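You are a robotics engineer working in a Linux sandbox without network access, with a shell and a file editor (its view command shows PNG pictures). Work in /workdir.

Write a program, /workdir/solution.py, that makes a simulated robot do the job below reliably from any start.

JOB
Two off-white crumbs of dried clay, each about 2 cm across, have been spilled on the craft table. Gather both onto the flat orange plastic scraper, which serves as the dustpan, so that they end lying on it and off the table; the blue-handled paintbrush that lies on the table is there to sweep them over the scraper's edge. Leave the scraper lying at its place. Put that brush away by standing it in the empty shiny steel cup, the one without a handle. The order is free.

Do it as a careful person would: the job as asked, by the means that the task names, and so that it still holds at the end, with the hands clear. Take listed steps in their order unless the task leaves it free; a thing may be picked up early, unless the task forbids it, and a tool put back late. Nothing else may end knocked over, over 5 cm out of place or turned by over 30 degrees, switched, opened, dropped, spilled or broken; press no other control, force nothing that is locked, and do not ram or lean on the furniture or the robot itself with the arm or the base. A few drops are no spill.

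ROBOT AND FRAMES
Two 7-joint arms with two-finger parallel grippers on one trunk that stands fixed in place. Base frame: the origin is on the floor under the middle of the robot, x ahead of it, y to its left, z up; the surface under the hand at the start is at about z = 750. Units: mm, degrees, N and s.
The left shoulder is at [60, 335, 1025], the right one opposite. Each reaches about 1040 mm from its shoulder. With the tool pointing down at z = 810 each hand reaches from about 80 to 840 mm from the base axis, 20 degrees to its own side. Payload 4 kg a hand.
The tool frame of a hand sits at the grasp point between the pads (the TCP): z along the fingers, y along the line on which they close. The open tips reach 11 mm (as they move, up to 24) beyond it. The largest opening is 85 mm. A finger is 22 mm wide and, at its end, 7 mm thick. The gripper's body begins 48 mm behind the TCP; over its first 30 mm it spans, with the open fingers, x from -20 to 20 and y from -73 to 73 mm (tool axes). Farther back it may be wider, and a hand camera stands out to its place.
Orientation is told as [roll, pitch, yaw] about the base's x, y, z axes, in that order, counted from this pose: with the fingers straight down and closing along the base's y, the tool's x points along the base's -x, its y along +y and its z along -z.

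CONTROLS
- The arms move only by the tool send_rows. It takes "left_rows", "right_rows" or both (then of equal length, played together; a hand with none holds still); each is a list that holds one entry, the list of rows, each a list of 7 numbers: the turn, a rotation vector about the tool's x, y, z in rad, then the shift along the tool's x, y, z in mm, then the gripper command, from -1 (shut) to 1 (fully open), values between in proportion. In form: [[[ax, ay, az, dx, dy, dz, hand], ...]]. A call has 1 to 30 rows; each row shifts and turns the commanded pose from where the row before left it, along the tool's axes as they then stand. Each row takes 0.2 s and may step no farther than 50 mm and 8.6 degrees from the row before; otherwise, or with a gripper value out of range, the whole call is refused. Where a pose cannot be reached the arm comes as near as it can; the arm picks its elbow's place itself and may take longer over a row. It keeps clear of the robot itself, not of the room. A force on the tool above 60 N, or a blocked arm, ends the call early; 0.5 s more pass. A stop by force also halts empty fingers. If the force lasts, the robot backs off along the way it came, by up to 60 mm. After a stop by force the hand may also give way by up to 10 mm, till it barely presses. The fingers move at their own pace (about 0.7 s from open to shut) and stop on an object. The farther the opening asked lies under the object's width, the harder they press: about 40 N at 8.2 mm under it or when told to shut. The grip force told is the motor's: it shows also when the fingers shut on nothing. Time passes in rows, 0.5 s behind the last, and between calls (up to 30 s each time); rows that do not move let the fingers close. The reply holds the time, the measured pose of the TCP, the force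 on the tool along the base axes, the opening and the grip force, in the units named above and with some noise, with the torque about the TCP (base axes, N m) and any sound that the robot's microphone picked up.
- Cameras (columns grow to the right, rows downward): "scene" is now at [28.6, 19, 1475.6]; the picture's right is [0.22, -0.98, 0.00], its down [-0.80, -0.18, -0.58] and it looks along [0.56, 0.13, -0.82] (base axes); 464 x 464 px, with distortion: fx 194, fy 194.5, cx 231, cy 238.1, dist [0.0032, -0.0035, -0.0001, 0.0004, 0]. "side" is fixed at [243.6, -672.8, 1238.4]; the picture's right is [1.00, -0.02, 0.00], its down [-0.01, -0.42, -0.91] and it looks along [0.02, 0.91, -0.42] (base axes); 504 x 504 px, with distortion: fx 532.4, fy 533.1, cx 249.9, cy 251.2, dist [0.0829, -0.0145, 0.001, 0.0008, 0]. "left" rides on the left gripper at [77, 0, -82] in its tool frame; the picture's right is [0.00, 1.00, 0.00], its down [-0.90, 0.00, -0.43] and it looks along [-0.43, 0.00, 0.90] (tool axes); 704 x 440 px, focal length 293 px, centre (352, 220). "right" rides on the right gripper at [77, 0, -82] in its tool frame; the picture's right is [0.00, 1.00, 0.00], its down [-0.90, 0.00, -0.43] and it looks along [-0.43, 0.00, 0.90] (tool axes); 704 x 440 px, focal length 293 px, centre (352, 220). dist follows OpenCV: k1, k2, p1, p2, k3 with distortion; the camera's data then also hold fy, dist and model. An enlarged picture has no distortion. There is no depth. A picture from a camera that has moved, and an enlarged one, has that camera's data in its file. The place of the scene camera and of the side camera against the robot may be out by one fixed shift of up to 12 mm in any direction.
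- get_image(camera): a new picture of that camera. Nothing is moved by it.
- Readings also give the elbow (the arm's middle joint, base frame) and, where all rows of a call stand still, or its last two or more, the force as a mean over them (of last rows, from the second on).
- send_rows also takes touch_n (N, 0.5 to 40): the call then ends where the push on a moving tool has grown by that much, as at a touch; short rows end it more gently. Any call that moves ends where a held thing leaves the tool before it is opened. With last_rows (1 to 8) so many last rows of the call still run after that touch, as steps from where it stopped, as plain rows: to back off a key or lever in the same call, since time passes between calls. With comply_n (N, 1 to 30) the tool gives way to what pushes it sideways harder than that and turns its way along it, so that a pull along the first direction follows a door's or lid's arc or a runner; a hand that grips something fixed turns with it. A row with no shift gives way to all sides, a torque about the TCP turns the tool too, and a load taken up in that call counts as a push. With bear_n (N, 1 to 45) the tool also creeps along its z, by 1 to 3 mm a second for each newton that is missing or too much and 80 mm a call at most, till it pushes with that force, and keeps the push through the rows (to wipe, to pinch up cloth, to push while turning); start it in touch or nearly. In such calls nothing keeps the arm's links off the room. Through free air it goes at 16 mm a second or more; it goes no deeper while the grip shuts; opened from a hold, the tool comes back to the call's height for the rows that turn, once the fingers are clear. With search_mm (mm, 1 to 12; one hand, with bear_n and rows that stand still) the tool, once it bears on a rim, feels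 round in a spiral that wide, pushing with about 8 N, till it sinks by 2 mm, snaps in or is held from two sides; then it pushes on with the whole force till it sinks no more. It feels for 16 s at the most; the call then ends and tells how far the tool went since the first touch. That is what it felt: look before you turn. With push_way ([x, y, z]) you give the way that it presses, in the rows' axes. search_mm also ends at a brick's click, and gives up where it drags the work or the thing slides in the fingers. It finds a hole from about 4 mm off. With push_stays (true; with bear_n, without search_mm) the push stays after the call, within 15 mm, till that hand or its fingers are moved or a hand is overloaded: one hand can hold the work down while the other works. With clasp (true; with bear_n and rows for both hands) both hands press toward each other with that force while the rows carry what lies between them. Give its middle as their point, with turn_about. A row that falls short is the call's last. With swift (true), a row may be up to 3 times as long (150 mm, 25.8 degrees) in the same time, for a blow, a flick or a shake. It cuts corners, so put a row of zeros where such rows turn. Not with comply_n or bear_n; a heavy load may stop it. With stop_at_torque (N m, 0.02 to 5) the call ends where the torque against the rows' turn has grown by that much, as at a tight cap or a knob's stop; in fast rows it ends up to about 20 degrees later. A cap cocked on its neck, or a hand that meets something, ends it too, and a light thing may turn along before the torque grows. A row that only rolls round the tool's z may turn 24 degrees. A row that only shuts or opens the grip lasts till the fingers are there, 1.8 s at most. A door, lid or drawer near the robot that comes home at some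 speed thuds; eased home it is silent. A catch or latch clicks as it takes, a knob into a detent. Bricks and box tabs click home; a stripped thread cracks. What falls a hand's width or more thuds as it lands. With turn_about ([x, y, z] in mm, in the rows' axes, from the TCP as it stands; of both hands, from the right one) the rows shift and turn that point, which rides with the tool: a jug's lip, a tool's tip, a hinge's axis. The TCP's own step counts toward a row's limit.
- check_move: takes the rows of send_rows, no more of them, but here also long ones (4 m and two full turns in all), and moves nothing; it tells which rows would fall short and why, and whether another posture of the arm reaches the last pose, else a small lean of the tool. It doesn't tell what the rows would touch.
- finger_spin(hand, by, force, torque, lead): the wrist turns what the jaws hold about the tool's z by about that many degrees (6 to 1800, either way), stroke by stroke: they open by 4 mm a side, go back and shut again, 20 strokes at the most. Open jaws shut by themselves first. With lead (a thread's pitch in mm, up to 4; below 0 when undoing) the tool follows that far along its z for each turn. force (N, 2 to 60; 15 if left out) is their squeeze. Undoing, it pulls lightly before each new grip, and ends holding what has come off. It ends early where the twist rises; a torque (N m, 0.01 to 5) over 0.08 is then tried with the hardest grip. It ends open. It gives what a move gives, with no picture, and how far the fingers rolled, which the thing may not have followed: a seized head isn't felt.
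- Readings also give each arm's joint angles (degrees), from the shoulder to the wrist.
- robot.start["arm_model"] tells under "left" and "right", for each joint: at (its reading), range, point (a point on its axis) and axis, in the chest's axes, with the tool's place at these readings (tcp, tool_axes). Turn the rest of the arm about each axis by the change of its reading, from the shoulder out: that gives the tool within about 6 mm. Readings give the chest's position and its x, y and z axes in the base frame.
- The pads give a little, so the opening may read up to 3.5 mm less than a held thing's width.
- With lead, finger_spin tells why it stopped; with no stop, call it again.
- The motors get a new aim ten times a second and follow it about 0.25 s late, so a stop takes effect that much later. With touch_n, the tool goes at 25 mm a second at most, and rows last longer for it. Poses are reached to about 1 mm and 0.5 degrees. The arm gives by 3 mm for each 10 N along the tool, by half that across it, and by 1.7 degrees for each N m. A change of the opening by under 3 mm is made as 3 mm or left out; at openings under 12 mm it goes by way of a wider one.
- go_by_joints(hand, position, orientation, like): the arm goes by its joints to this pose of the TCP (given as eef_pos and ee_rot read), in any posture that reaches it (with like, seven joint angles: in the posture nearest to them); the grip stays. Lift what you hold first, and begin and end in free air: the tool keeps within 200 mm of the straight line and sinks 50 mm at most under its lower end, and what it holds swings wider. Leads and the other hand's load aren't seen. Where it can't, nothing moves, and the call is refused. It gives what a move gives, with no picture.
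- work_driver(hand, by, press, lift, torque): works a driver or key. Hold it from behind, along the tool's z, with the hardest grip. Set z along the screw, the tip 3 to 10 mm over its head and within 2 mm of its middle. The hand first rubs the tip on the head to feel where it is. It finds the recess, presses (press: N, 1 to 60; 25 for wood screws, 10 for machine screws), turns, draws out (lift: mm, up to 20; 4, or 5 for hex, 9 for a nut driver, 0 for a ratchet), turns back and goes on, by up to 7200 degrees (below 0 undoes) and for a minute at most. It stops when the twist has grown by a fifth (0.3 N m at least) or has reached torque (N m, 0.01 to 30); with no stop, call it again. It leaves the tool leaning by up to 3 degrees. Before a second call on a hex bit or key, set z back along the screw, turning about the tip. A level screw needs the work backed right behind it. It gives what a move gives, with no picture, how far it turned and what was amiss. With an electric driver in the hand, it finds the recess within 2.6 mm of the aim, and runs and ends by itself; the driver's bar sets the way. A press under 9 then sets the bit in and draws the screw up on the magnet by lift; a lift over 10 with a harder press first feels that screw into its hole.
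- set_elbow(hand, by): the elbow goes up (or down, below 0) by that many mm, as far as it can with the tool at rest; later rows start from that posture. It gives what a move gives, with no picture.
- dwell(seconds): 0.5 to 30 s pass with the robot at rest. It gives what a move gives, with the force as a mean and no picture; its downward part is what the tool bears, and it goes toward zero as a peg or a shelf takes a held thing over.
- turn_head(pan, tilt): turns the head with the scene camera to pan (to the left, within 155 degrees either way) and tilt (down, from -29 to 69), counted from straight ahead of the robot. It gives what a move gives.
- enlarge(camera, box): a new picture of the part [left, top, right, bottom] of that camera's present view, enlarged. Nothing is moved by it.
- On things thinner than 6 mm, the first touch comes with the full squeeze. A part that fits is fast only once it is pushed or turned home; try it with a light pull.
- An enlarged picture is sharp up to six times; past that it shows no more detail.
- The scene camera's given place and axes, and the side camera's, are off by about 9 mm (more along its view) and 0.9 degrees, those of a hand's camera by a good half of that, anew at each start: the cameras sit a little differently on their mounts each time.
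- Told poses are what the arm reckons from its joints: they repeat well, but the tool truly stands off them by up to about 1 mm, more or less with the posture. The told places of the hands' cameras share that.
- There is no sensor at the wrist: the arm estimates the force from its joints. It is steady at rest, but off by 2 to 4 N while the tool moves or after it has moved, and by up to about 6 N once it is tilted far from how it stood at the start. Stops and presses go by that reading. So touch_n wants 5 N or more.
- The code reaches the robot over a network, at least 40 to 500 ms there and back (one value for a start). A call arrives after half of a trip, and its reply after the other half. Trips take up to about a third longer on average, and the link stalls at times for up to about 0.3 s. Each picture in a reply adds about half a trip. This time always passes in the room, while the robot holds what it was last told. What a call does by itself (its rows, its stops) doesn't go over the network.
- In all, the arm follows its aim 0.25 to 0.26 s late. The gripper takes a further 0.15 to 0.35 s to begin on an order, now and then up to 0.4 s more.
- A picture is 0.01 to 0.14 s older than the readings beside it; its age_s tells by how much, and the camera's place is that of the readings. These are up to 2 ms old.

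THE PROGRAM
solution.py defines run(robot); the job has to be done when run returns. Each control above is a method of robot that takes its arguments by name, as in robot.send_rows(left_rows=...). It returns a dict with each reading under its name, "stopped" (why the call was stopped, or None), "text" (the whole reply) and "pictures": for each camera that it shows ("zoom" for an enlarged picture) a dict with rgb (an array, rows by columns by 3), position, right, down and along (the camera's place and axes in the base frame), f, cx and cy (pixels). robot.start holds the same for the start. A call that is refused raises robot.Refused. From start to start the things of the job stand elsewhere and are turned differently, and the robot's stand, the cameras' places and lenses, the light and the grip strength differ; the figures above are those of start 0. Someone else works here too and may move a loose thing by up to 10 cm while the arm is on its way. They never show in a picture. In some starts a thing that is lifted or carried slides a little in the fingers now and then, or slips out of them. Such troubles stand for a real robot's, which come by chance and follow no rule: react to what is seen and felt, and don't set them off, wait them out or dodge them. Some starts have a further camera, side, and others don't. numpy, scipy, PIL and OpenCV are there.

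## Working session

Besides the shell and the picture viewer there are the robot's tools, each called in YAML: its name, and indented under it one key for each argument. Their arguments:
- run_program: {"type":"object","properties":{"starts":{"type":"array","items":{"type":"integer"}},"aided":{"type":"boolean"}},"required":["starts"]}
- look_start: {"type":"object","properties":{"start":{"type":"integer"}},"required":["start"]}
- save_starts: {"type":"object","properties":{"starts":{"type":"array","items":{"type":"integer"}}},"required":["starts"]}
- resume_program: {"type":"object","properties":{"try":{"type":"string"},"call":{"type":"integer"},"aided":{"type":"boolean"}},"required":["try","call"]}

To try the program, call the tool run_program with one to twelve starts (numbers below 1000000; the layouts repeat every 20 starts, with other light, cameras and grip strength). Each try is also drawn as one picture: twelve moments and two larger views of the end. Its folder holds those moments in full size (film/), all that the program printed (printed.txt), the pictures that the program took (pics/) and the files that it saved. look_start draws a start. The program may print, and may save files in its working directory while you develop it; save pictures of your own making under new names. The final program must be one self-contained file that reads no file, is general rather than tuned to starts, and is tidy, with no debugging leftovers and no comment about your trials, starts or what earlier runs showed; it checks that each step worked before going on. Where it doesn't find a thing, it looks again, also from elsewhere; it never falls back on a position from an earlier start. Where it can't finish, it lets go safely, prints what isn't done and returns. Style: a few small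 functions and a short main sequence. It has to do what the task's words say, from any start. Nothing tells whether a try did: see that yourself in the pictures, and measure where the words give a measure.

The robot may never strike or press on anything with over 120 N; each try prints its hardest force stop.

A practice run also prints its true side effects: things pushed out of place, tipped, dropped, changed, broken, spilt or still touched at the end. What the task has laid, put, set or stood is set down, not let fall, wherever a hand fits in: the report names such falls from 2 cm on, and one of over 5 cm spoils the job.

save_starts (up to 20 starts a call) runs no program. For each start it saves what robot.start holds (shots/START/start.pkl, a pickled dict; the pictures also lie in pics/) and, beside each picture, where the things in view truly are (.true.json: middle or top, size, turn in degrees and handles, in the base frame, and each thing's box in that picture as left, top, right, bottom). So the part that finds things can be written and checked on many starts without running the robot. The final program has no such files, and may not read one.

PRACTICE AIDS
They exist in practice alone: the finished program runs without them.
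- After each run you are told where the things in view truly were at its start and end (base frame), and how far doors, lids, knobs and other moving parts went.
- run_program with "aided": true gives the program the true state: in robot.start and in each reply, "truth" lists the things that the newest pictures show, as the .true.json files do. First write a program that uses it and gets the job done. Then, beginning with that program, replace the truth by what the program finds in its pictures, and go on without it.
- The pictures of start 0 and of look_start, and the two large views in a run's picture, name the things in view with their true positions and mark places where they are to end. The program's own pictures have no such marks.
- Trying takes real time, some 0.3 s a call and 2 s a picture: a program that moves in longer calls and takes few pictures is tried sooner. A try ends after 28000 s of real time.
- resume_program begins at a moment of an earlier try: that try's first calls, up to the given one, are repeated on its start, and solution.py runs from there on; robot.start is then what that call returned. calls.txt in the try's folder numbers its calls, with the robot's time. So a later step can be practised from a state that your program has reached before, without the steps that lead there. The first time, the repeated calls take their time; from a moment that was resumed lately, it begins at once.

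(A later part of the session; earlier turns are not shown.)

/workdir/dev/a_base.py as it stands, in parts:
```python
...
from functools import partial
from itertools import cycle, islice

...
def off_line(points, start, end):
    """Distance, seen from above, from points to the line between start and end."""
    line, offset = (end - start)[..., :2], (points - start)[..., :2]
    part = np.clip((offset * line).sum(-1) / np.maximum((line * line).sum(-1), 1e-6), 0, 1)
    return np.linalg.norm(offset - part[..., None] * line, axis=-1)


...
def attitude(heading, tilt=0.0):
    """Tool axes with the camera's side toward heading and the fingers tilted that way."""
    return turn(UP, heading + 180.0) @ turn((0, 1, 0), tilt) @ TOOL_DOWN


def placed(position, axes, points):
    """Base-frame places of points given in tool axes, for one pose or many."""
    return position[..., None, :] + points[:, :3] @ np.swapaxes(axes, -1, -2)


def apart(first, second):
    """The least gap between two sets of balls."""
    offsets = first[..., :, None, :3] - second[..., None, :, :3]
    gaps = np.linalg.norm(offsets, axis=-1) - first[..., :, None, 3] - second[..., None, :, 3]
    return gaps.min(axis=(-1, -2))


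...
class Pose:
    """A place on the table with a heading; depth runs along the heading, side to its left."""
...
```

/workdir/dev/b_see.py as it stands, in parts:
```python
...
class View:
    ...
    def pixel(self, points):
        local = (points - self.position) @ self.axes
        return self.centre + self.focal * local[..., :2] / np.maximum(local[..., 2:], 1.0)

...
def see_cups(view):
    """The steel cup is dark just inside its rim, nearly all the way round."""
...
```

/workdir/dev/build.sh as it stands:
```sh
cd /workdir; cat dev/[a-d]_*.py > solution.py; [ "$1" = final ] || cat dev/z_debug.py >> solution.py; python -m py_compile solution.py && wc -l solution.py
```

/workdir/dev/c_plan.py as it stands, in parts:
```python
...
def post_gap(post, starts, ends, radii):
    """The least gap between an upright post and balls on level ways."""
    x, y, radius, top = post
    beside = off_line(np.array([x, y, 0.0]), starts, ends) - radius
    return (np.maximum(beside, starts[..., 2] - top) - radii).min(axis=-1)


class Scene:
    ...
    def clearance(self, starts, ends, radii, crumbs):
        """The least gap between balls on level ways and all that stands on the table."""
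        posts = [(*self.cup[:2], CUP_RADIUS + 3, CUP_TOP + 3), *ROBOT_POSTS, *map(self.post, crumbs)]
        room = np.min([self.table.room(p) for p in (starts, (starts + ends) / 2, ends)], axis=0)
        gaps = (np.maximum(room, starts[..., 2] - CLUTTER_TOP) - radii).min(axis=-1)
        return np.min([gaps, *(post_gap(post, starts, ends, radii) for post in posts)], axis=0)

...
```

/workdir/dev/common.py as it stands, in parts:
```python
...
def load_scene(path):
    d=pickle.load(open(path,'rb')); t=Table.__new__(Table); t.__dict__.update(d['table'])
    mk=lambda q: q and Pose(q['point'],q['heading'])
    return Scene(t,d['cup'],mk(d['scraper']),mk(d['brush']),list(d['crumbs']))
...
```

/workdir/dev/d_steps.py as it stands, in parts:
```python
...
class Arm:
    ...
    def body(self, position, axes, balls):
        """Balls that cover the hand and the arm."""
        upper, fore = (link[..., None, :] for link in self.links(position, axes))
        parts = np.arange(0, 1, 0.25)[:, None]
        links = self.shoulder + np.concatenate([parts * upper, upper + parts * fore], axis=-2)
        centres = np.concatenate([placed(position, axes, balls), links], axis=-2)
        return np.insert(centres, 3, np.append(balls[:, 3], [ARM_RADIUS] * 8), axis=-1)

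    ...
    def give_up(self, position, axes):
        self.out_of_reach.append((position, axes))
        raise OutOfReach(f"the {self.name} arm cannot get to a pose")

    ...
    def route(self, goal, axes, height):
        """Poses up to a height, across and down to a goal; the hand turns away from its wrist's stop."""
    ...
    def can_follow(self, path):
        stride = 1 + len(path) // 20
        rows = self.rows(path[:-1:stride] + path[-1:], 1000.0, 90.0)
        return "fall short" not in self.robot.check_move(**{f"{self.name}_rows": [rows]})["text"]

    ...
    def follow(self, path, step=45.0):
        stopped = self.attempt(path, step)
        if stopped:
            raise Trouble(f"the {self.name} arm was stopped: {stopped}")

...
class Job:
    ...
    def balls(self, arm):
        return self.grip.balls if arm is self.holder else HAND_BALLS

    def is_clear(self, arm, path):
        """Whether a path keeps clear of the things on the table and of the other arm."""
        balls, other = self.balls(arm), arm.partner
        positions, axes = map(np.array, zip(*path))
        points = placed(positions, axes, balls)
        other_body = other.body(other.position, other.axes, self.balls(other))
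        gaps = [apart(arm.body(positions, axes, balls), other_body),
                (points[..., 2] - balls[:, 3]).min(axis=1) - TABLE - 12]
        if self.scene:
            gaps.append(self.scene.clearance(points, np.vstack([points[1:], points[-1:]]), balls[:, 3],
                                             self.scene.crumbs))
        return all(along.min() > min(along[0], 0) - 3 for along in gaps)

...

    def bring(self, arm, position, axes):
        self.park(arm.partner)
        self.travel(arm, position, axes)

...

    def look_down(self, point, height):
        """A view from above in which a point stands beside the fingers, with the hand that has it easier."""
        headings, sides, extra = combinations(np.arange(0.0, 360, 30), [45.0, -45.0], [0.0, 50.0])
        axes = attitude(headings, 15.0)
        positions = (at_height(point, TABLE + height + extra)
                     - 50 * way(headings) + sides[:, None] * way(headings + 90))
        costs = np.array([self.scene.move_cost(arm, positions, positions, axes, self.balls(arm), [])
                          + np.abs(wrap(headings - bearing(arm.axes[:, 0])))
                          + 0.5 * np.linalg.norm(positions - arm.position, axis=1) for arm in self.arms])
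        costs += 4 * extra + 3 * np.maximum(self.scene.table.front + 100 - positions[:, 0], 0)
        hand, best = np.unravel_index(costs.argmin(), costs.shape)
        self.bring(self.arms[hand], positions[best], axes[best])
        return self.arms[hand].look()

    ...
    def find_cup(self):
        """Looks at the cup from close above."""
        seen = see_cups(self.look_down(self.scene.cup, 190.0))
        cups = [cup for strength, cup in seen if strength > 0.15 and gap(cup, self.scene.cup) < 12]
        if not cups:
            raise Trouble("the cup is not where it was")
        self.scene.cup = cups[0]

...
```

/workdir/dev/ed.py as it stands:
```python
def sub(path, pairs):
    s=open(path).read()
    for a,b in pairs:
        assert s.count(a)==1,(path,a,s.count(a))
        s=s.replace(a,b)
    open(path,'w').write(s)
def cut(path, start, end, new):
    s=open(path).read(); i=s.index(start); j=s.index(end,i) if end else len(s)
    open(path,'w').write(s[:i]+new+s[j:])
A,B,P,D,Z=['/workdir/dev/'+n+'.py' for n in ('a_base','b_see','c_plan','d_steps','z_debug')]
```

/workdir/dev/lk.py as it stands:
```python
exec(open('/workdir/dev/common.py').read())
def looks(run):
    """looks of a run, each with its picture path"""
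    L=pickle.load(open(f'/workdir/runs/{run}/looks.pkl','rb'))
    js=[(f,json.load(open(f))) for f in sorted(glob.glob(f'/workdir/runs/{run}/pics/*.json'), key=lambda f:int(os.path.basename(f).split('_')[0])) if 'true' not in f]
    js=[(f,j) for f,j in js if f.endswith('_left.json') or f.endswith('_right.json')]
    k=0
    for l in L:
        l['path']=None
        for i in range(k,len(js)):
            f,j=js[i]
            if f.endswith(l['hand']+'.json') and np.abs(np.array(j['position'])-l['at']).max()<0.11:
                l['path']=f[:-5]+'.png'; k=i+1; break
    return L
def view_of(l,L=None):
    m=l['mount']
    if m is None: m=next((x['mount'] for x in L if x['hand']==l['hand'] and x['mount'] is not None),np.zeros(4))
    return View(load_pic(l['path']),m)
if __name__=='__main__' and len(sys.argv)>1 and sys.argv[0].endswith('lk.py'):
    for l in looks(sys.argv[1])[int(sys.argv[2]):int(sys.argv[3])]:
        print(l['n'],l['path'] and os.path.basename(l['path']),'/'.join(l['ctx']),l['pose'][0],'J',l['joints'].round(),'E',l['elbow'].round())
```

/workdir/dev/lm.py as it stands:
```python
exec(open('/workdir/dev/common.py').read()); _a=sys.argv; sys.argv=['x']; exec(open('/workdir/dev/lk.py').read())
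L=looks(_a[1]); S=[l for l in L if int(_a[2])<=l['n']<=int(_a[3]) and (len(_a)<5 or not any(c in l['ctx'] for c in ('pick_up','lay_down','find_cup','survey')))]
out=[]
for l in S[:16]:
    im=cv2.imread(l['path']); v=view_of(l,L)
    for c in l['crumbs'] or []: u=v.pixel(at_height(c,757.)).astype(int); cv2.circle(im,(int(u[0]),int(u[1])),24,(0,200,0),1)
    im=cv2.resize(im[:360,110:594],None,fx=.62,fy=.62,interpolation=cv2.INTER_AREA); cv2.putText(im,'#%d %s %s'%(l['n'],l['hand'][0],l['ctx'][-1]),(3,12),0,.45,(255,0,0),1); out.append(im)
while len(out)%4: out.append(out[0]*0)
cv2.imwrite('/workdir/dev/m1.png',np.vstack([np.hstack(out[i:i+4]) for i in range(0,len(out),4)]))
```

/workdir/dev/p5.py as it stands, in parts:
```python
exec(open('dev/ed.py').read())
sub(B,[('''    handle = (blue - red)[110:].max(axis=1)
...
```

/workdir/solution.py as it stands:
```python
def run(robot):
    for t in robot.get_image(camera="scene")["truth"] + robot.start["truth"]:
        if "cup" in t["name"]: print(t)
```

View /workdir/dev/m1.png

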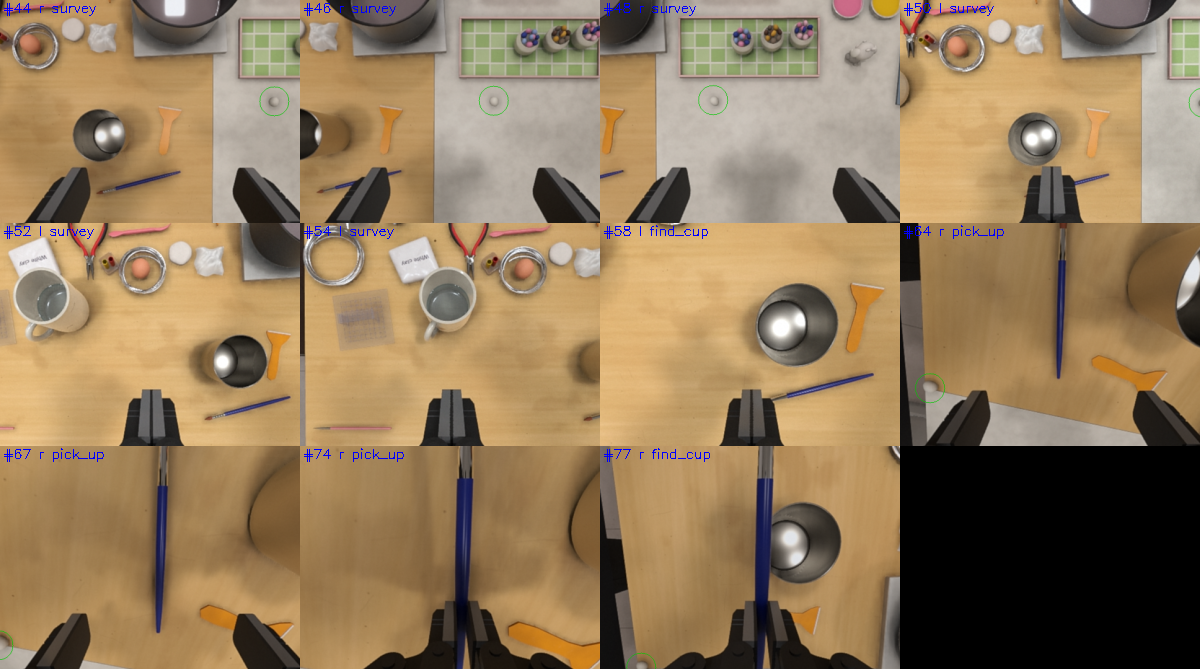

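resume_program:
  try: "033_start319"
  call: 112
  aided: true

```text
start 319: the program ran to its end; ended at 188 s after 1 calls; force stops 0; side effects: blue brush is still touched; picture: runs/035_start319/film.png
truly, at the start (base frame, mm): blue paintbrush middle [359.0, 142.0, 754.0], turned 91.0 degrees; clay crumb middle [488.0, 199.0, 757.0], turned -147.0 degrees; orange plastic scraper middle [309.0, -187.0, 751.0], turned 123.0 degrees; clay crumb middle [261.0, 92.0, 756.0], turned 123.0 degrees; steel tool cup middle [549.0, 73.0, 795.0], turned 171.0 degrees; clay berry pot middle [663.0, -278.0, 775.0], turned 170.0 degrees; checked drying tray middle [660.0, -290.0, 754.0], turned 90.0 degrees; clay pebble pot middle [669.0, -334.0, 775.0], turned 130.0 degrees; black saucepan middle [805.0, -71.0, 817.0], turned -36.0 degrees; patterned mug middle [570.0, 414.0, 797.0], turned 150.0 degrees; white tile middle [738.0, -28.0, 755.0], turned 93.0 degrees
truly, at the end (base frame, mm): blue paintbrush middle [281.0, -245.0, 793.0], turned 40.0 degrees; clay crumb middle [488.0, 199.0, 757.0], turned -147.0 degrees; orange plastic scraper middle [309.0, -187.0, 751.0], turned 122.0 degrees; clay crumb middle [312.0, -191.0, 758.0], turned -42.0 degrees; steel tool cup middle [549.0, 73.0, 795.0], turned 171.0 degrees; pink needle tool middle [350.0, 599.0, 753.0], turned 90.0 degrees; clear clay press plate middle [568.0, 575.0, 767.0], turned 98.0 degrees; clay berry pot middle [663.0, -278.0, 775.0], turned 170.0 degrees; checked drying tray middle [660.0, -290.0, 754.0], turned 90.0 degrees; clay pebble pot middle [669.0, -334.0, 775.0], turned 130.0 degrees; patterned mug middle [570.0, 414.0, 797.0], turned 150.0 degrees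; clay flower pot middle [675.0, -390.0, 775.0], turned 90.0 degrees; white paint tube middle [590.0, 848.0, 751.0], turned 85.0 degrees; thick wire coil middle [692.0, 632.0, 755.0], turned 90.0 degrees
{'name': 'steel tool cup', 'centre': [549.0, 73.0, 795.0], 'size': [82.0, 80.0, 90.0], 'yaw': 171.0, 'tilt': 0, 'foot_top_z': [750.0, 840.0]}
{'name': 'steel tool cup', 'centre': [549.0, 73.0, 795.0], 'size': [82.0, 80.0, 90.0], 'yaw': 171.0, 'tilt': 0, 'foot_top_z': [750.0, 840.0]}
```

```bash
cd /workdir && sed -n '112,131p' runs/033_start319/calls.txt | tr '\n' ';'; python dev/lm.py 033_start319 18 131 ; python - <<'E'
import pickle,numpy as np
for l in pickle.load(open('/workdir/runs/033_start319/looks.pkl','rb')):
    if l['cup'] is not None and (l['n']<30 or 110<l['n']<135): print(l['n'],l['hand'],l['ctx'][-1],l['pose'][0].round(),l['pose'][1][:,2].round(2),l['cup'].round(1),l['elbow'].round())
E
```

```text
112 187.9 s get_image;113 193.1 s check_move;114 196.1 s send_rows;115 196.3 s get_image;116 196.6 s check_move;117 199.5 s send_rows;118 199.7 s get_image;119 200.3 s check_move;120 201.8 s send_rows;121 204.2 s send_rows;122 205.6 s send_rows;123 205.8 s get_image;124 209.5 s check_move;125 213.1 s send_rows;126 213.2 s get_image;127 213.8 s check_move;128 215.3 s send_rows;129 218.0 s send_rows;130 219.5 s send_rows;131 219.7 s get_image;18 right pick_up [360. 163. 885.] [ 0. -0. -1.] [548.4  71.8 840. ] [-57.  29.   6.]
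21 right pick_up [361. 163. 829.] [ 0. -0. -1.] [548.4  71.8 840. ] [-58.  31.   6.]
28 right pick_up [359. 164. 801.] [ 0. -0. -1.] [548.4  71.8 840. ] [-58.  31.   6.]
112 right sweep [ 298. -230.  811.] [-0.09 -0.08 -0.99] [548.4  71.8 840. ] [-15.  28.   0.]
115 right find_cup [528.   9. 940.] [ 0.23  0.13 -0.97] [548.4  71.8 840. ] [-19.  24.   0.]
118 right sweep [477. 162. 803.] [ 0.46 -0.22 -0.86] [548.1  73.4 840. ] [-16.   5.  -4.]
123 right sweep [397. 180. 803.] [ 0.47 -0.2  -0.86] [548.1  73.4 840. ] [-22.   5.  -3.]
126 right sweep [371. 236. 810.] [-0.12 -0.   -0.99] [548.1  73.4 840. ] [-24.  12.  -4.]
131 right sweep [370. 129. 809.] [-0.12 -0.   -0.99] [548.1  73.4 840. ] [-32.  20.   0.]
134 right sweep [369. 127. 809.] [-0.12 -0.   -0.99] [548.1  73.4 840. ] [-31.  21.   0.]
```

resume_program:
  try: "033_start319"
  call: 131
  aided: true

```text
start 319: the program ran to its end; ended at 220 s after 1 calls; force stops 0; side effects: blue brush is still touched; picture: runs/036_start319/film.png
truly, at the start (base frame, mm): blue paintbrush middle [359.0, 142.0, 754.0], turned 91.0 degrees; clay crumb middle [488.0, 199.0, 757.0], turned -147.0 degrees; orange plastic scraper middle [309.0, -187.0, 751.0], turned 123.0 degrees; clay crumb middle [261.0, 92.0, 756.0], turned 123.0 degrees; steel tool cup middle [549.0, 73.0, 795.0], turned 171.0 degrees; clay berry pot middle [663.0, -278.0, 775.0], turned 170.0 degrees; checked drying tray middle [660.0, -290.0, 754.0], turned 90.0 degrees; clay pebble pot middle [669.0, -334.0, 775.0], turned 130.0 degrees; black saucepan middle [805.0, -71.0, 817.0], turned -36.0 degrees; patterned mug middle [570.0, 414.0, 797.0], turned 150.0 degrees; white tile middle [738.0, -28.0, 755.0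], turned 93.0 degrees
truly, at the end (base frame, mm): blue paintbrush middle [348.0, 129.0, 791.0], turned 1.0 degrees; clay crumb middle [406.0, 107.0, 757.0], turned -174.0 degrees; orange plastic scraper middle [309.0, -187.0, 751.0], turned 122.0 degrees; clay crumb middle [312.0, -191.0, 758.0], turned -42.0 degrees; steel tool cup middle [549.0, 73.0, 795.0], turned 160.0 degrees; pink needle tool middle [350.0, 599.0, 753.0], turned 90.0 degrees; crumpled tissue middle [682.0, 126.0, 760.0]; small wire coil middle [664.0, 258.0, 755.0], turned 90.0 degrees; patterned mug middle [570.0, 414.0, 797.0], turned 150.0 degrees; clear clay press plate middle [568.0, 575.0, 767.0], turned 98.0 degrees; white tile middle [738.0, -28.0, 755.0], turned 93.0 degrees; long-nose pliers handle middle [724.0, 344.0, 755.0], turned to -0.0 degrees (shut 0.0, open 14.0); white paint tube middle [590.0, 848.0, 751.0], turned 85.0 degrees; black saucepan middle [805.0, -71.0, 817.0], turned -36.0 degrees; long-nose pliers middle [708.0, 380.0, 755.0], turned 2.0 degrees; thick wire coil middle [692.0, 632.0, 755.0], turned 90.0 degrees
truly, parts that move: long-nose pliers handle turns from 0 (shut) to 14 (open) degrees: -0 at the start, -0 to -0 on the way, -0 at the end
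{'name': 'steel tool cup', 'centre': [549.0, 73.0, 795.0], 'size': [82.0, 80.0, 90.0], 'yaw': 160.0, 'tilt': 0, 'foot_top_z': [750.0, 840.0]}
{'name': 'steel tool cup', 'centre': [549.0, 73.0, 795.0], 'size': [82.0, 80.0, 90.0], 'yaw': 160.0, 'tilt': 0, 'foot_top_z': [750.0, 840.0]}
```

resume_program:
  try: "033_start319"
  call: 118
  aided: true

```text
start 319: the program ran to its end; ended at 200 s after 1 calls; force stops 0; side effects: blue brush is still touched; picture: runs/037_start319/film.png
truly, at the start (base frame, mm): blue paintbrush middle [359.0, 142.0, 754.0], turned 91.0 degrees; clay crumb middle [488.0, 199.0, 757.0], turned -147.0 degrees; orange plastic scraper middle [309.0, -187.0, 751.0], turned 123.0 degrees; clay crumb middle [261.0, 92.0, 756.0], turned 123.0 degrees; steel tool cup middle [549.0, 73.0, 795.0], turned 171.0 degrees; clay berry pot middle [663.0, -278.0, 775.0], turned 170.0 degrees; checked drying tray middle [660.0, -290.0, 754.0], turned 90.0 degrees; clay pebble pot middle [669.0, -334.0, 775.0], turned 130.0 degrees; black saucepan middle [805.0, -71.0, 817.0], turned -36.0 degrees; patterned mug middle [570.0, 414.0, 797.0], turned 150.0 degrees; white tile middle [738.0, -28.0, 755.0], turned 93.0 degrees
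truly, at the end (base frame, mm): blue paintbrush middle [482.0, 138.0, 788.0], turned 77.0 degrees; clay crumb middle [488.0, 199.0, 757.0], turned -147.0 degrees; orange plastic scraper middle [309.0, -187.0, 751.0], turned 122.0 degrees; clay crumb middle [312.0, -191.0, 758.0], turned -42.0 degrees; steel tool cup middle [549.0, 73.0, 795.0], turned 160.0 degrees; crumpled tissue middle [682.0, 126.0, 760.0]; small wire coil middle [664.0, 258.0, 755.0], turned 90.0 degrees; white clay disc middle [698.0, 183.0, 754.0]; patterned mug middle [570.0, 414.0, 797.0], turned 150.0 degrees; pink needle tool middle [350.0, 599.0, 753.0], turned 90.0 degrees; short pink modelling tool middle [744.0, 262.0, 754.0], turned 96.0 degrees; long-nose pliers handle middle [724.0, 344.0, 755.0], turned to -0.0 degrees (shut 0.0, open 14.0); white tile middle [738.0, -28.0, 755.0], turned 93.0 degrees; orange paintbrush middle [808.0, 121.0, 755.0], turned -168.0 degrees; clear clay press plate middle [568.0, 575.0, 767.0], turned 98.0 degrees; black saucepan middle [805.0, -71.0, 817.0], turned -36.0 degrees
truly, parts that move: long-nose pliers handle turns from 0 (shut) to 14 (open) degrees: -0 at the start, -0 to -0 on the way, -0 at the end
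{'name': 'steel tool cup', 'centre': [549.0, 73.0, 795.0], 'size': [82.0, 80.0, 90.0], 'yaw': 160.0, 'tilt': 0, 'foot_top_z': [750.0, 840.0]}
{'name': 'steel tool cup', 'centre': [549.0, 73.0, 795.0], 'size': [82.0, 80.0, 90.0], 'yaw': 160.0, 'tilt': 0, 'foot_top_z': [750.0, 840.0]}
```

```bash
cd /workdir && python dev/lm.py 033_start319 112 131; ls runs/033_start319/film
```

```text
00_0s.png
01_26s.png
02_61s.png
03_77s.png
04_100s.png
05_119s.png
06_150s.png
07_180s.png
08_228s.png
09_269s.png
10_338s.png
11_377s.png
```

View /workdir/dev/m1.png

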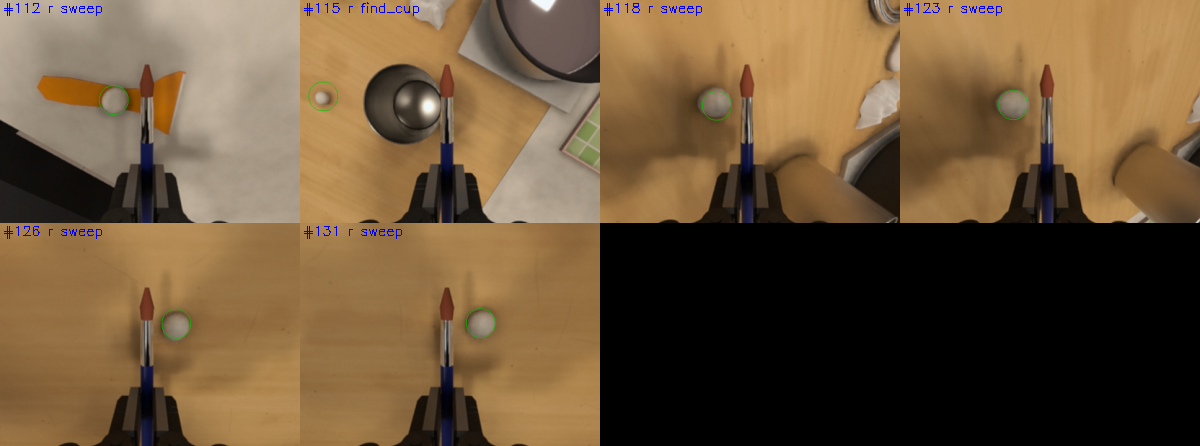

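resume_program:
  try: "033_start319"
  call: 115
  aided: true

```text
start 319: the program ran to its end; ended at 197 s after 1 calls; force stops 0; side effects: blue brush is still touched; picture: runs/038_start319/film.png
truly, at the start (base frame, mm): blue paintbrush middle [359.0, 142.0, 754.0], turned 91.0 degrees; clay crumb middle [488.0, 199.0, 757.0], turned -147.0 degrees; orange plastic scraper middle [309.0, -187.0, 751.0], turned 123.0 degrees; clay crumb middle [261.0, 92.0, 756.0], turned 123.0 degrees; steel tool cup middle [549.0, 73.0, 795.0], turned 171.0 degrees; clay berry pot middle [663.0, -278.0, 775.0], turned 170.0 degrees; checked drying tray middle [660.0, -290.0, 754.0], turned 90.0 degrees; clay pebble pot middle [669.0, -334.0, 775.0], turned 130.0 degrees; black saucepan middle [805.0, -71.0, 817.0], turned -36.0 degrees; patterned mug middle [570.0, 414.0, 797.0], turned 150.0 degrees; white tile middle [738.0, -28.0, 755.0], turned 93.0 degrees
truly, at the end (base frame, mm): blue paintbrush middle [516.0, 1.0, 915.0], turned 30.0 degrees; clay crumb middle [488.0, 199.0, 757.0], turned -147.0 degrees; orange plastic scraper middle [309.0, -187.0, 751.0], turned 122.0 degrees; clay crumb middle [312.0, -191.0, 758.0], turned -42.0 degrees; steel tool cup middle [549.0, 73.0, 795.0], turned 171.0 degrees; crumpled tissue middle [682.0, 126.0, 760.0]; pink needle tool middle [350.0, 599.0, 753.0], turned 90.0 degrees; black saucepan middle [805.0, -71.0, 817.0], turned -36.0 degrees; white tile middle [738.0, -28.0, 755.0], turned 93.0 degrees; white clay disc middle [698.0, 183.0, 754.0]; peach clay ball middle [662.0, 261.0, 765.0]; small wire coil middle [664.0, 258.0, 755.0], turned 90.0 degrees; clear clay press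 plate middle [568.0, 575.0, 767.0], turned 98.0 degrees; clay berry pot middle [663.0, -278.0, 775.0], turned 170.0 degrees; checked drying tray middle [660.0, -290.0, 754.0], turned 90.0 degrees; short pink modelling tool middle [744.0, 262.0, 754.0], turned 96.0 degrees
{'name': 'steel tool cup', 'centre': [549.0, 73.0, 795.0], 'size': [82.0, 80.0, 90.0], 'yaw': 171.0, 'tilt': 0, 'foot_top_z': [750.0, 840.0]}
{'name': 'steel tool cup', 'centre': [549.0, 73.0, 795.0], 'size': [82.0, 80.0, 90.0], 'yaw': 171.0, 'tilt': 0, 'foot_top_z': [750.0, 840.0]}
```

```bash
cd /workdir && sh dev/build.sh >/dev/null && cat > dev/t33.py <<'E'
exec(open('/workdir/dev/common.py').read())
L={l['n']:l for l in pickle.load(open('/workdir/runs/033_start319/looks.pkl','rb'))}
job=Job(FakeRobot); job.scene=load_scene('/workdir/runs/033_start319/scene.pkl'); job.scene.cup=L[118]['cup']
arm=job.arms[1]; job.holder,job.grip=arm,GRIP; o=arm.partner; o.position,o.axes=o.rest,attitude(20.)
arm.position,arm.axes=L[115]['pose']; arm.reply=dict(arm.reply,**{'right_joint angles':L[115]['joints']})
for h in (0,155):
    path=arm.route(*L[118]['pose'],TABLE+h); P,A=map(np.array,zip(*path)); pts=placed(P,A,GRIP.balls)
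    fine=np.concatenate([np.linspace(a,b,10) for a,b in zip(pts,pts[1:])])
    g=np.maximum(gap(fine,job.scene.cup)-41,fine[...,2]-840)-GRIP.balls[:,3]
    print(h,job.is_clear(arm,path,*([15] if 'spare' in job.is_clear.__code__.co_varnames else [])),'least true gap',g.min().round(1),'ball',np.unravel_index(g.argmin(),g.shape))
E
python dev/t33.py
```

```text
0 True least true gap -2.5 ball (np.int64(63), np.int64(0))
155 True least true gap 33.6 ball (np.int64(115), np.int64(23))
```

```bash
cd /workdir && python - <<'E'
exec(open('dev/ed.py').read())
cut(D,'    def is_clear(self, arm, path):','    def bring(','''    def is_clear(self, arm, path, spare):
        """Whether a path keeps clear of all things, and by spare of the tall ones where its ends allow."""
        balls, other = self.balls(arm), arm.partner
        positions, axes = map(np.array, zip(*path))
        points = placed(positions, axes, balls)
        other_body = other.body(other.position, other.axes, self.balls(other))
        checks = [(apart(arm.body(positions, axes, balls), other_body), 0.0),
                  ((points[..., 2] - balls[:, 3]).min(axis=1) - TABLE - 12, 0.0)]
        if self.scene:
            ways = np.vstack([points[:1], points]), np.vstack([points, points[-1:]]), balls[:, 3]
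            checks += [(self.scene.clearance(*ways, self.scene.crumbs), 0.0),
                       (self.scene.clearance(*ways, []), spare)]
        return all(gaps.min() > min(gaps[0], max(gaps[-1], 0), wanted) - 3 for gaps, wanted in checks)

    def travel(self, arm, position, axes):
        """Takes a hand to a pose: straight there if that is near and clear, else from above."""
        heights = (0.0, 155.0, 215.0, 290.0)[int(gap(position, arm.position) > 170):]
        for spare, height in product((25.0, 6.0), heights):
            path = arm.route(position, axes, TABLE + height)
            if self.is_clear(arm, path, spare) and arm.can_follow(path):
                return arm.follow(path[1:])
        arm.give_up(position, axes)

''')
sub(A,[('from itertools import cycle, islice','from itertools import cycle, islice, product')])
sub(P,[('''    """The least gap between an upright post and balls on level ways."""
    x, y, radius, top = post
    beside = off_line(np.array([x, y, 0.0]), starts, ends) - radius
    return (np.maximum(beside, starts[..., 2] - top) - radii).min(axis=-1)
''','''    """The least gap between an upright post and balls on straight ways."""
    x, y, radius, top = post
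    beside = off_line(np.array([x, y, 0.0]), starts, ends) - radius
    return (np.maximum(beside, np.minimum(starts, ends)[..., 2] - top) - radii).min(axis=-1)
'''),
('''balls on level ways and all that''','''balls on straight ways and all that'''),
('np.maximum(room, starts[..., 2] - CLUTTER_TOP)','np.maximum(room, np.minimum(starts, ends)[..., 2] - CLUTTER_TOP)'),
])
sub(D,[('def look_down(self, point, height):','def look_down(self, point, height, aside=45.0):'),
('[45.0, -45.0], [0.0, 50.0])','[aside, -aside], [0.0, 50.0])'),
('see_cups(self.look_down(self.scene.cup, 190.0))','see_cups(self.look_down(self.scene.cup, 190.0, CUP_RADIUS + 22))'),
])
E
sh dev/build.sh; python dev/t33.py; grep -n "clearance(\|post_gap(" dev/c_plan.py | cut -c1-150
```

```text
1651 solution.py
0 False least true gap -2.5 ball (np.int64(63), np.int64(0))
155 True least true gap 33.6 ball (np.int64(115), np.int64(23))
78:def post_gap(post, starts, ends, radii):
118:    def clearance(self, starts, ends, radii, crumbs):
123:        return np.min([gaps, *(post_gap(post, starts, ends, radii) for post in posts)], axis=0)
129:        return strain + squeeze(self.clearance(starts, ends, balls[:, 3], crumbs))
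153:        landing, passing = (squeeze(post_gap(post, lowered, ends, GRIP.balls[:, 3]) + 1, 6.0)
157:                + squeeze(post_gap(post, lowered[:, :3], ended[:, :3], HAND_BALLS[:3, 3]), 0.0)
158:                + squeeze(self.clearance(*crumb, CRUMB_RADIUS - 5, [other]), 11.0)
210:        before, during = (self.clearance(points, ends, radii, crumbs) for ends in (points, points + shift))
422:        room = np.min([self.clearance(line, line, BRUSH_RADIUS, self.crumbs),
```

```bash
cd /workdir && cat > dev/t34.py <<'E'
exec(open('/workdir/dev/common.py').read())
from collections import Counter
C=Counter(); worst=[]
for d in sorted(glob.glob('/workdir/runs/03[23]_*')):
    L=pickle.load(open(d+'/looks.pkl','rb')); job=Job(FakeRobot); job.scene=load_scene(d+'/scene.pkl'); job.grip=GRIP
    for a,b in zip(L,L[1:]):
        if a['hand']!=b['hand'] or 'survey' in a['ctx'] or 'survey' in b['ctx'] or a['held']!=b['held'] or b['n']-a['n']>3 or b['ctx'][-1]=='stand_brush': continue
        arm=job.arms[a['hand']=='right']; o=arm.partner; o.position,o.axes=o.rest,attitude(20.*o.side); job.holder=arm if a['held'] else None
        arm.position,arm.axes=a['pose']; arm.reply=dict(arm.reply,**{arm.name+'_joint angles':a['joints']}); job.scene.cup=b['cup']; job.scene.crumbs=b['crumbs']; job.scene.scraper=Pose(*b['scraper'])
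        hs=(0.,155.,215.,290.)[int(gap(b['pose'][0],arm.position)>170):]; res=[]
        for spares in ((0,),(25,6)):
            for s,h in product(spares,hs):
                path=arm.route(*b['pose'],TABLE+h)
                if job.is_clear(arm,path,s): res.append((s,h)); break
            else: res.append(None)
        C[tuple(res)]+=1
        if res[1] is None or res[1][0]<25: print(d[-12:],a['n'],b['n'],res)
for k,v in C.most_common(): print(k,v)
E
python dev/t34.py
```

```text
((0, 0.0), (25, 0.0)) 326
((0, 155.0), (25, 155.0)) 75
((0, 0.0), (25, 155.0)) 31
```

```bash
cd /workdir; sed -n '30,43p' runs/033_start316/calls.txt | tr '\n' ';'; grep -c "fell short" runs/0[23]*/log.txt | grep -v ':0'; grep -h -B2 "fell short" runs/02[6-9]*/log.txt runs/03*/log.txt | cut -c1-190; python - <<'E'
import pickle,numpy as np
for l in pickle.load(open('/workdir/runs/033_start316/looks.pkl','rb')):
    if 25<l['n']<45: print(l['n'],l['hand'],l['ctx'][-1],l['pose'][0].round(),l['pose'][1][:,0].round(2),l['joints'].round(),l['elbow'].round())
E
```

```text
30 82.1 s check_move;31 83.1 s send_rows;32 83.1 s get_image;33 85.3 s check_move;34 86.2 s send_rows;35 86.3 s get_image;36 87.1 s send_rows;37 87.8 s send_rows;38 94.5 s go_by_joints;39 94.6 s check_move;40 98.7 s send_rows;41 101.0 s send_rows;42 103.8 s go_by_joints;43 109.7 s go_by_joints;runs/021_start15/log.txt:1
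runs/023_start115/log.txt:1
runs/027_start211/log.txt:1
runs/027_start216/log.txt:1
runs/028_start242/log.txt:1
runs/030_start18/log.txt:4
runs/033_start316/log.txt:1
329 #211 sweep r 430,-173>436,-220 s1 r0  (-23,-1) (10,-114) m15,172
348 #221    VARIANT e
362 #228 sweep_over_edge c255 r 436,-223>476,-218 s1 r0 !! the right arm was stopped: it fell short
--
 40 #13 survey True (21,202) (339,125)
 83 #32 shift_scraper c12 l [-69.1  11.3]  (-48,202) (270,123)
101 #40 pick_up r G115/0 !! the right arm was stopped: it fell short
--
428 #268 sweep l 297,-289>332,-245 s-1 r0  (-23,-3) (45,-1) m14,175
446 #278    VARIANT e
458 #285 sweep_over_edge c65 l 331,-244>364,-267 s-1 r0 !! the left arm was stopped: it fell short
--
142 #67 lay_down r  
156 #81 pick_up r G63/0   m14,175
222 #116 sweep_over_edge c111 r 444,-229>407,-215 s-1 r35 !! the left arm was stopped: it fell short
--
340 #181 lay_down r  
354 #195 pick_up r G63/0   m14,175
424 #230 sweep_over_edge c106 r 451,-221>411,-210 s-1 r35 !! the left arm was stopped: it fell short
--
938 #536 lay_down r  
951 #550 pick_up r G63/0   m14,175
1056 #608 sweep_over_edge c94 r 434,-217>396,-206 s1 r-18 !! the left arm was stopped: it fell short
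--
1791 #1069    STOP stopped in row 2 (left hand): the held thing left the tool; the commanded pose is now the 
1841 #1101    CHK left hand : row 12, 13 (row 12: the arm would meet the robot's body; short by 54.0 mm and 6.0 degrees; another posture of the arm reaches the last pose)
1858 #1107 sweep_over_edge c94 r 403,-218>368,-198 s1 r-18 !! the left arm was stopped: it fell short
--
 36 #13 survey True (22,203) (340,124)
 83 #32 shift_scraper c12 l [-69.1  11. ]  (-45,202) (273,123)
 99 #40 pick_up r G115/0 !! the right arm was stopped: it fell short
32 left shift_scraper [431. -41. 878.] [0.84 0.49 0.26] [  48.   38.   -9.   88.   25.   56. -100.] [-25. -16.  -2.]
35 left find_cup [464.  -8. 938.] [0.84 0.48 0.25] [ 42.  33. -10.  84.  22.  63. -91.] [-22. -18.  -1.]
44 right survey [ 456.  -30. 1025.] [0.91 0.   0.42] [ 60.  15.  15.  99.  18.  50. -56.] [ 15. -13.  -1.]
```

```bash
cd /workdir && tail -9 runs/033_start315/log.txt | cut -c1-110; python - <<'E'
import sys; sys.argv=['x']
exec(open('/workdir/dev/common.py').read()); exec(open('/workdir/dev/lk.py').read())
L=looks('033_start315'); S=[l for l in L if l['ctx'][-1] in('look_for','sweep_over_edge','sweep')][-3:]
out=[]
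for l in S:
    im=cv2.imread(l['path']); v=view_of(l,L); u=v.pixel(np.array([503,-388,759.])).astype(int); r=int(45*v.focal/np.linalg.norm(v.position-[503,-388,759.]))
    out.append(cv2.resize(cv2.getRectSubPix(im,(2*r,2*r),(float(u[0]),float(u[1]))),(300,300),interpolation=cv2.INTER_CUBIC)); print(l['n'])
cv2.imwrite('/workdir/dev/m1.png',np.hstack(out))
E
```

```text
347 #200 sweep r 435,-350>483,-337 s1 r0  (-21,2) (41,-1) m13,175
360 #207 lay_down l  
385 #223 pick_up l G63/0   m15,175
389 #226 sweep_over_edge c121 l 486,-337>496,-374 s1 r-35  (-16,-1) (37,1) m15,175
429 #249 look_for [0]  (27,1) (42,-0) m15,175
429 #249 sweep_over_edge c212 l 483,-344>496,-375 s1 r-35  (27,1) (42,-0) m15,175
431 #252 look_for [0, 1]  (26,0) (42,-0) m15,175
458 #268 stand_brush l True 
467 #272 end; elbow off 193
244
249
252
```

View /workdir/dev/m1.png

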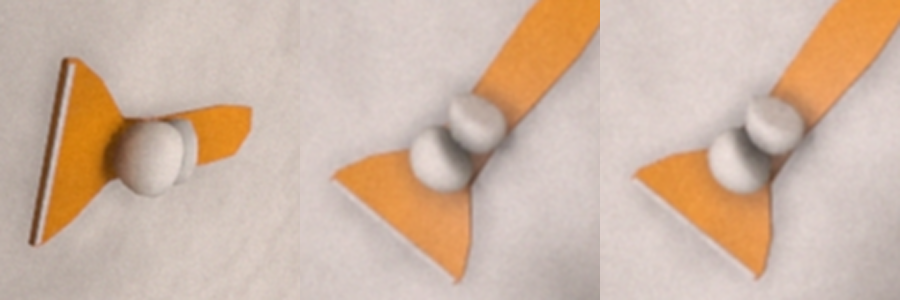

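```bash
cd /workdir && sh dev/build.sh final && cp solution.py dev/final_039.py && grep -n "pickle\|open(\|print(\|trial\|start [0-9]" solution.py; awk 'length>110' solution.py | wc -l; tail -12 solution.py
```

```text
1560 solution.py
1550:        print(f"Not done: {name} ({troubles[-1] if troubles else 'it took too many steps'}).")
0
                break
        print(f"Not done: {name} ({troubles[-1] if troubles else 'it took too many steps'}).")
        return False


def run(robot):
    job = Job(robot)
    if job.carry_out(job.survey, 3, "any part of the job"):
        if not job.carry_out(job.gather, 80, "gathering the crumbs onto the scraper"):
            job.carry_out(job.return_scraper, 5, "leaving the scraper at its place")
        job.carry_out(job.put_away, 15, "standing the brush in the cup")
    job.carry_out(job.clear_hands, 5, "taking the hands away")
```

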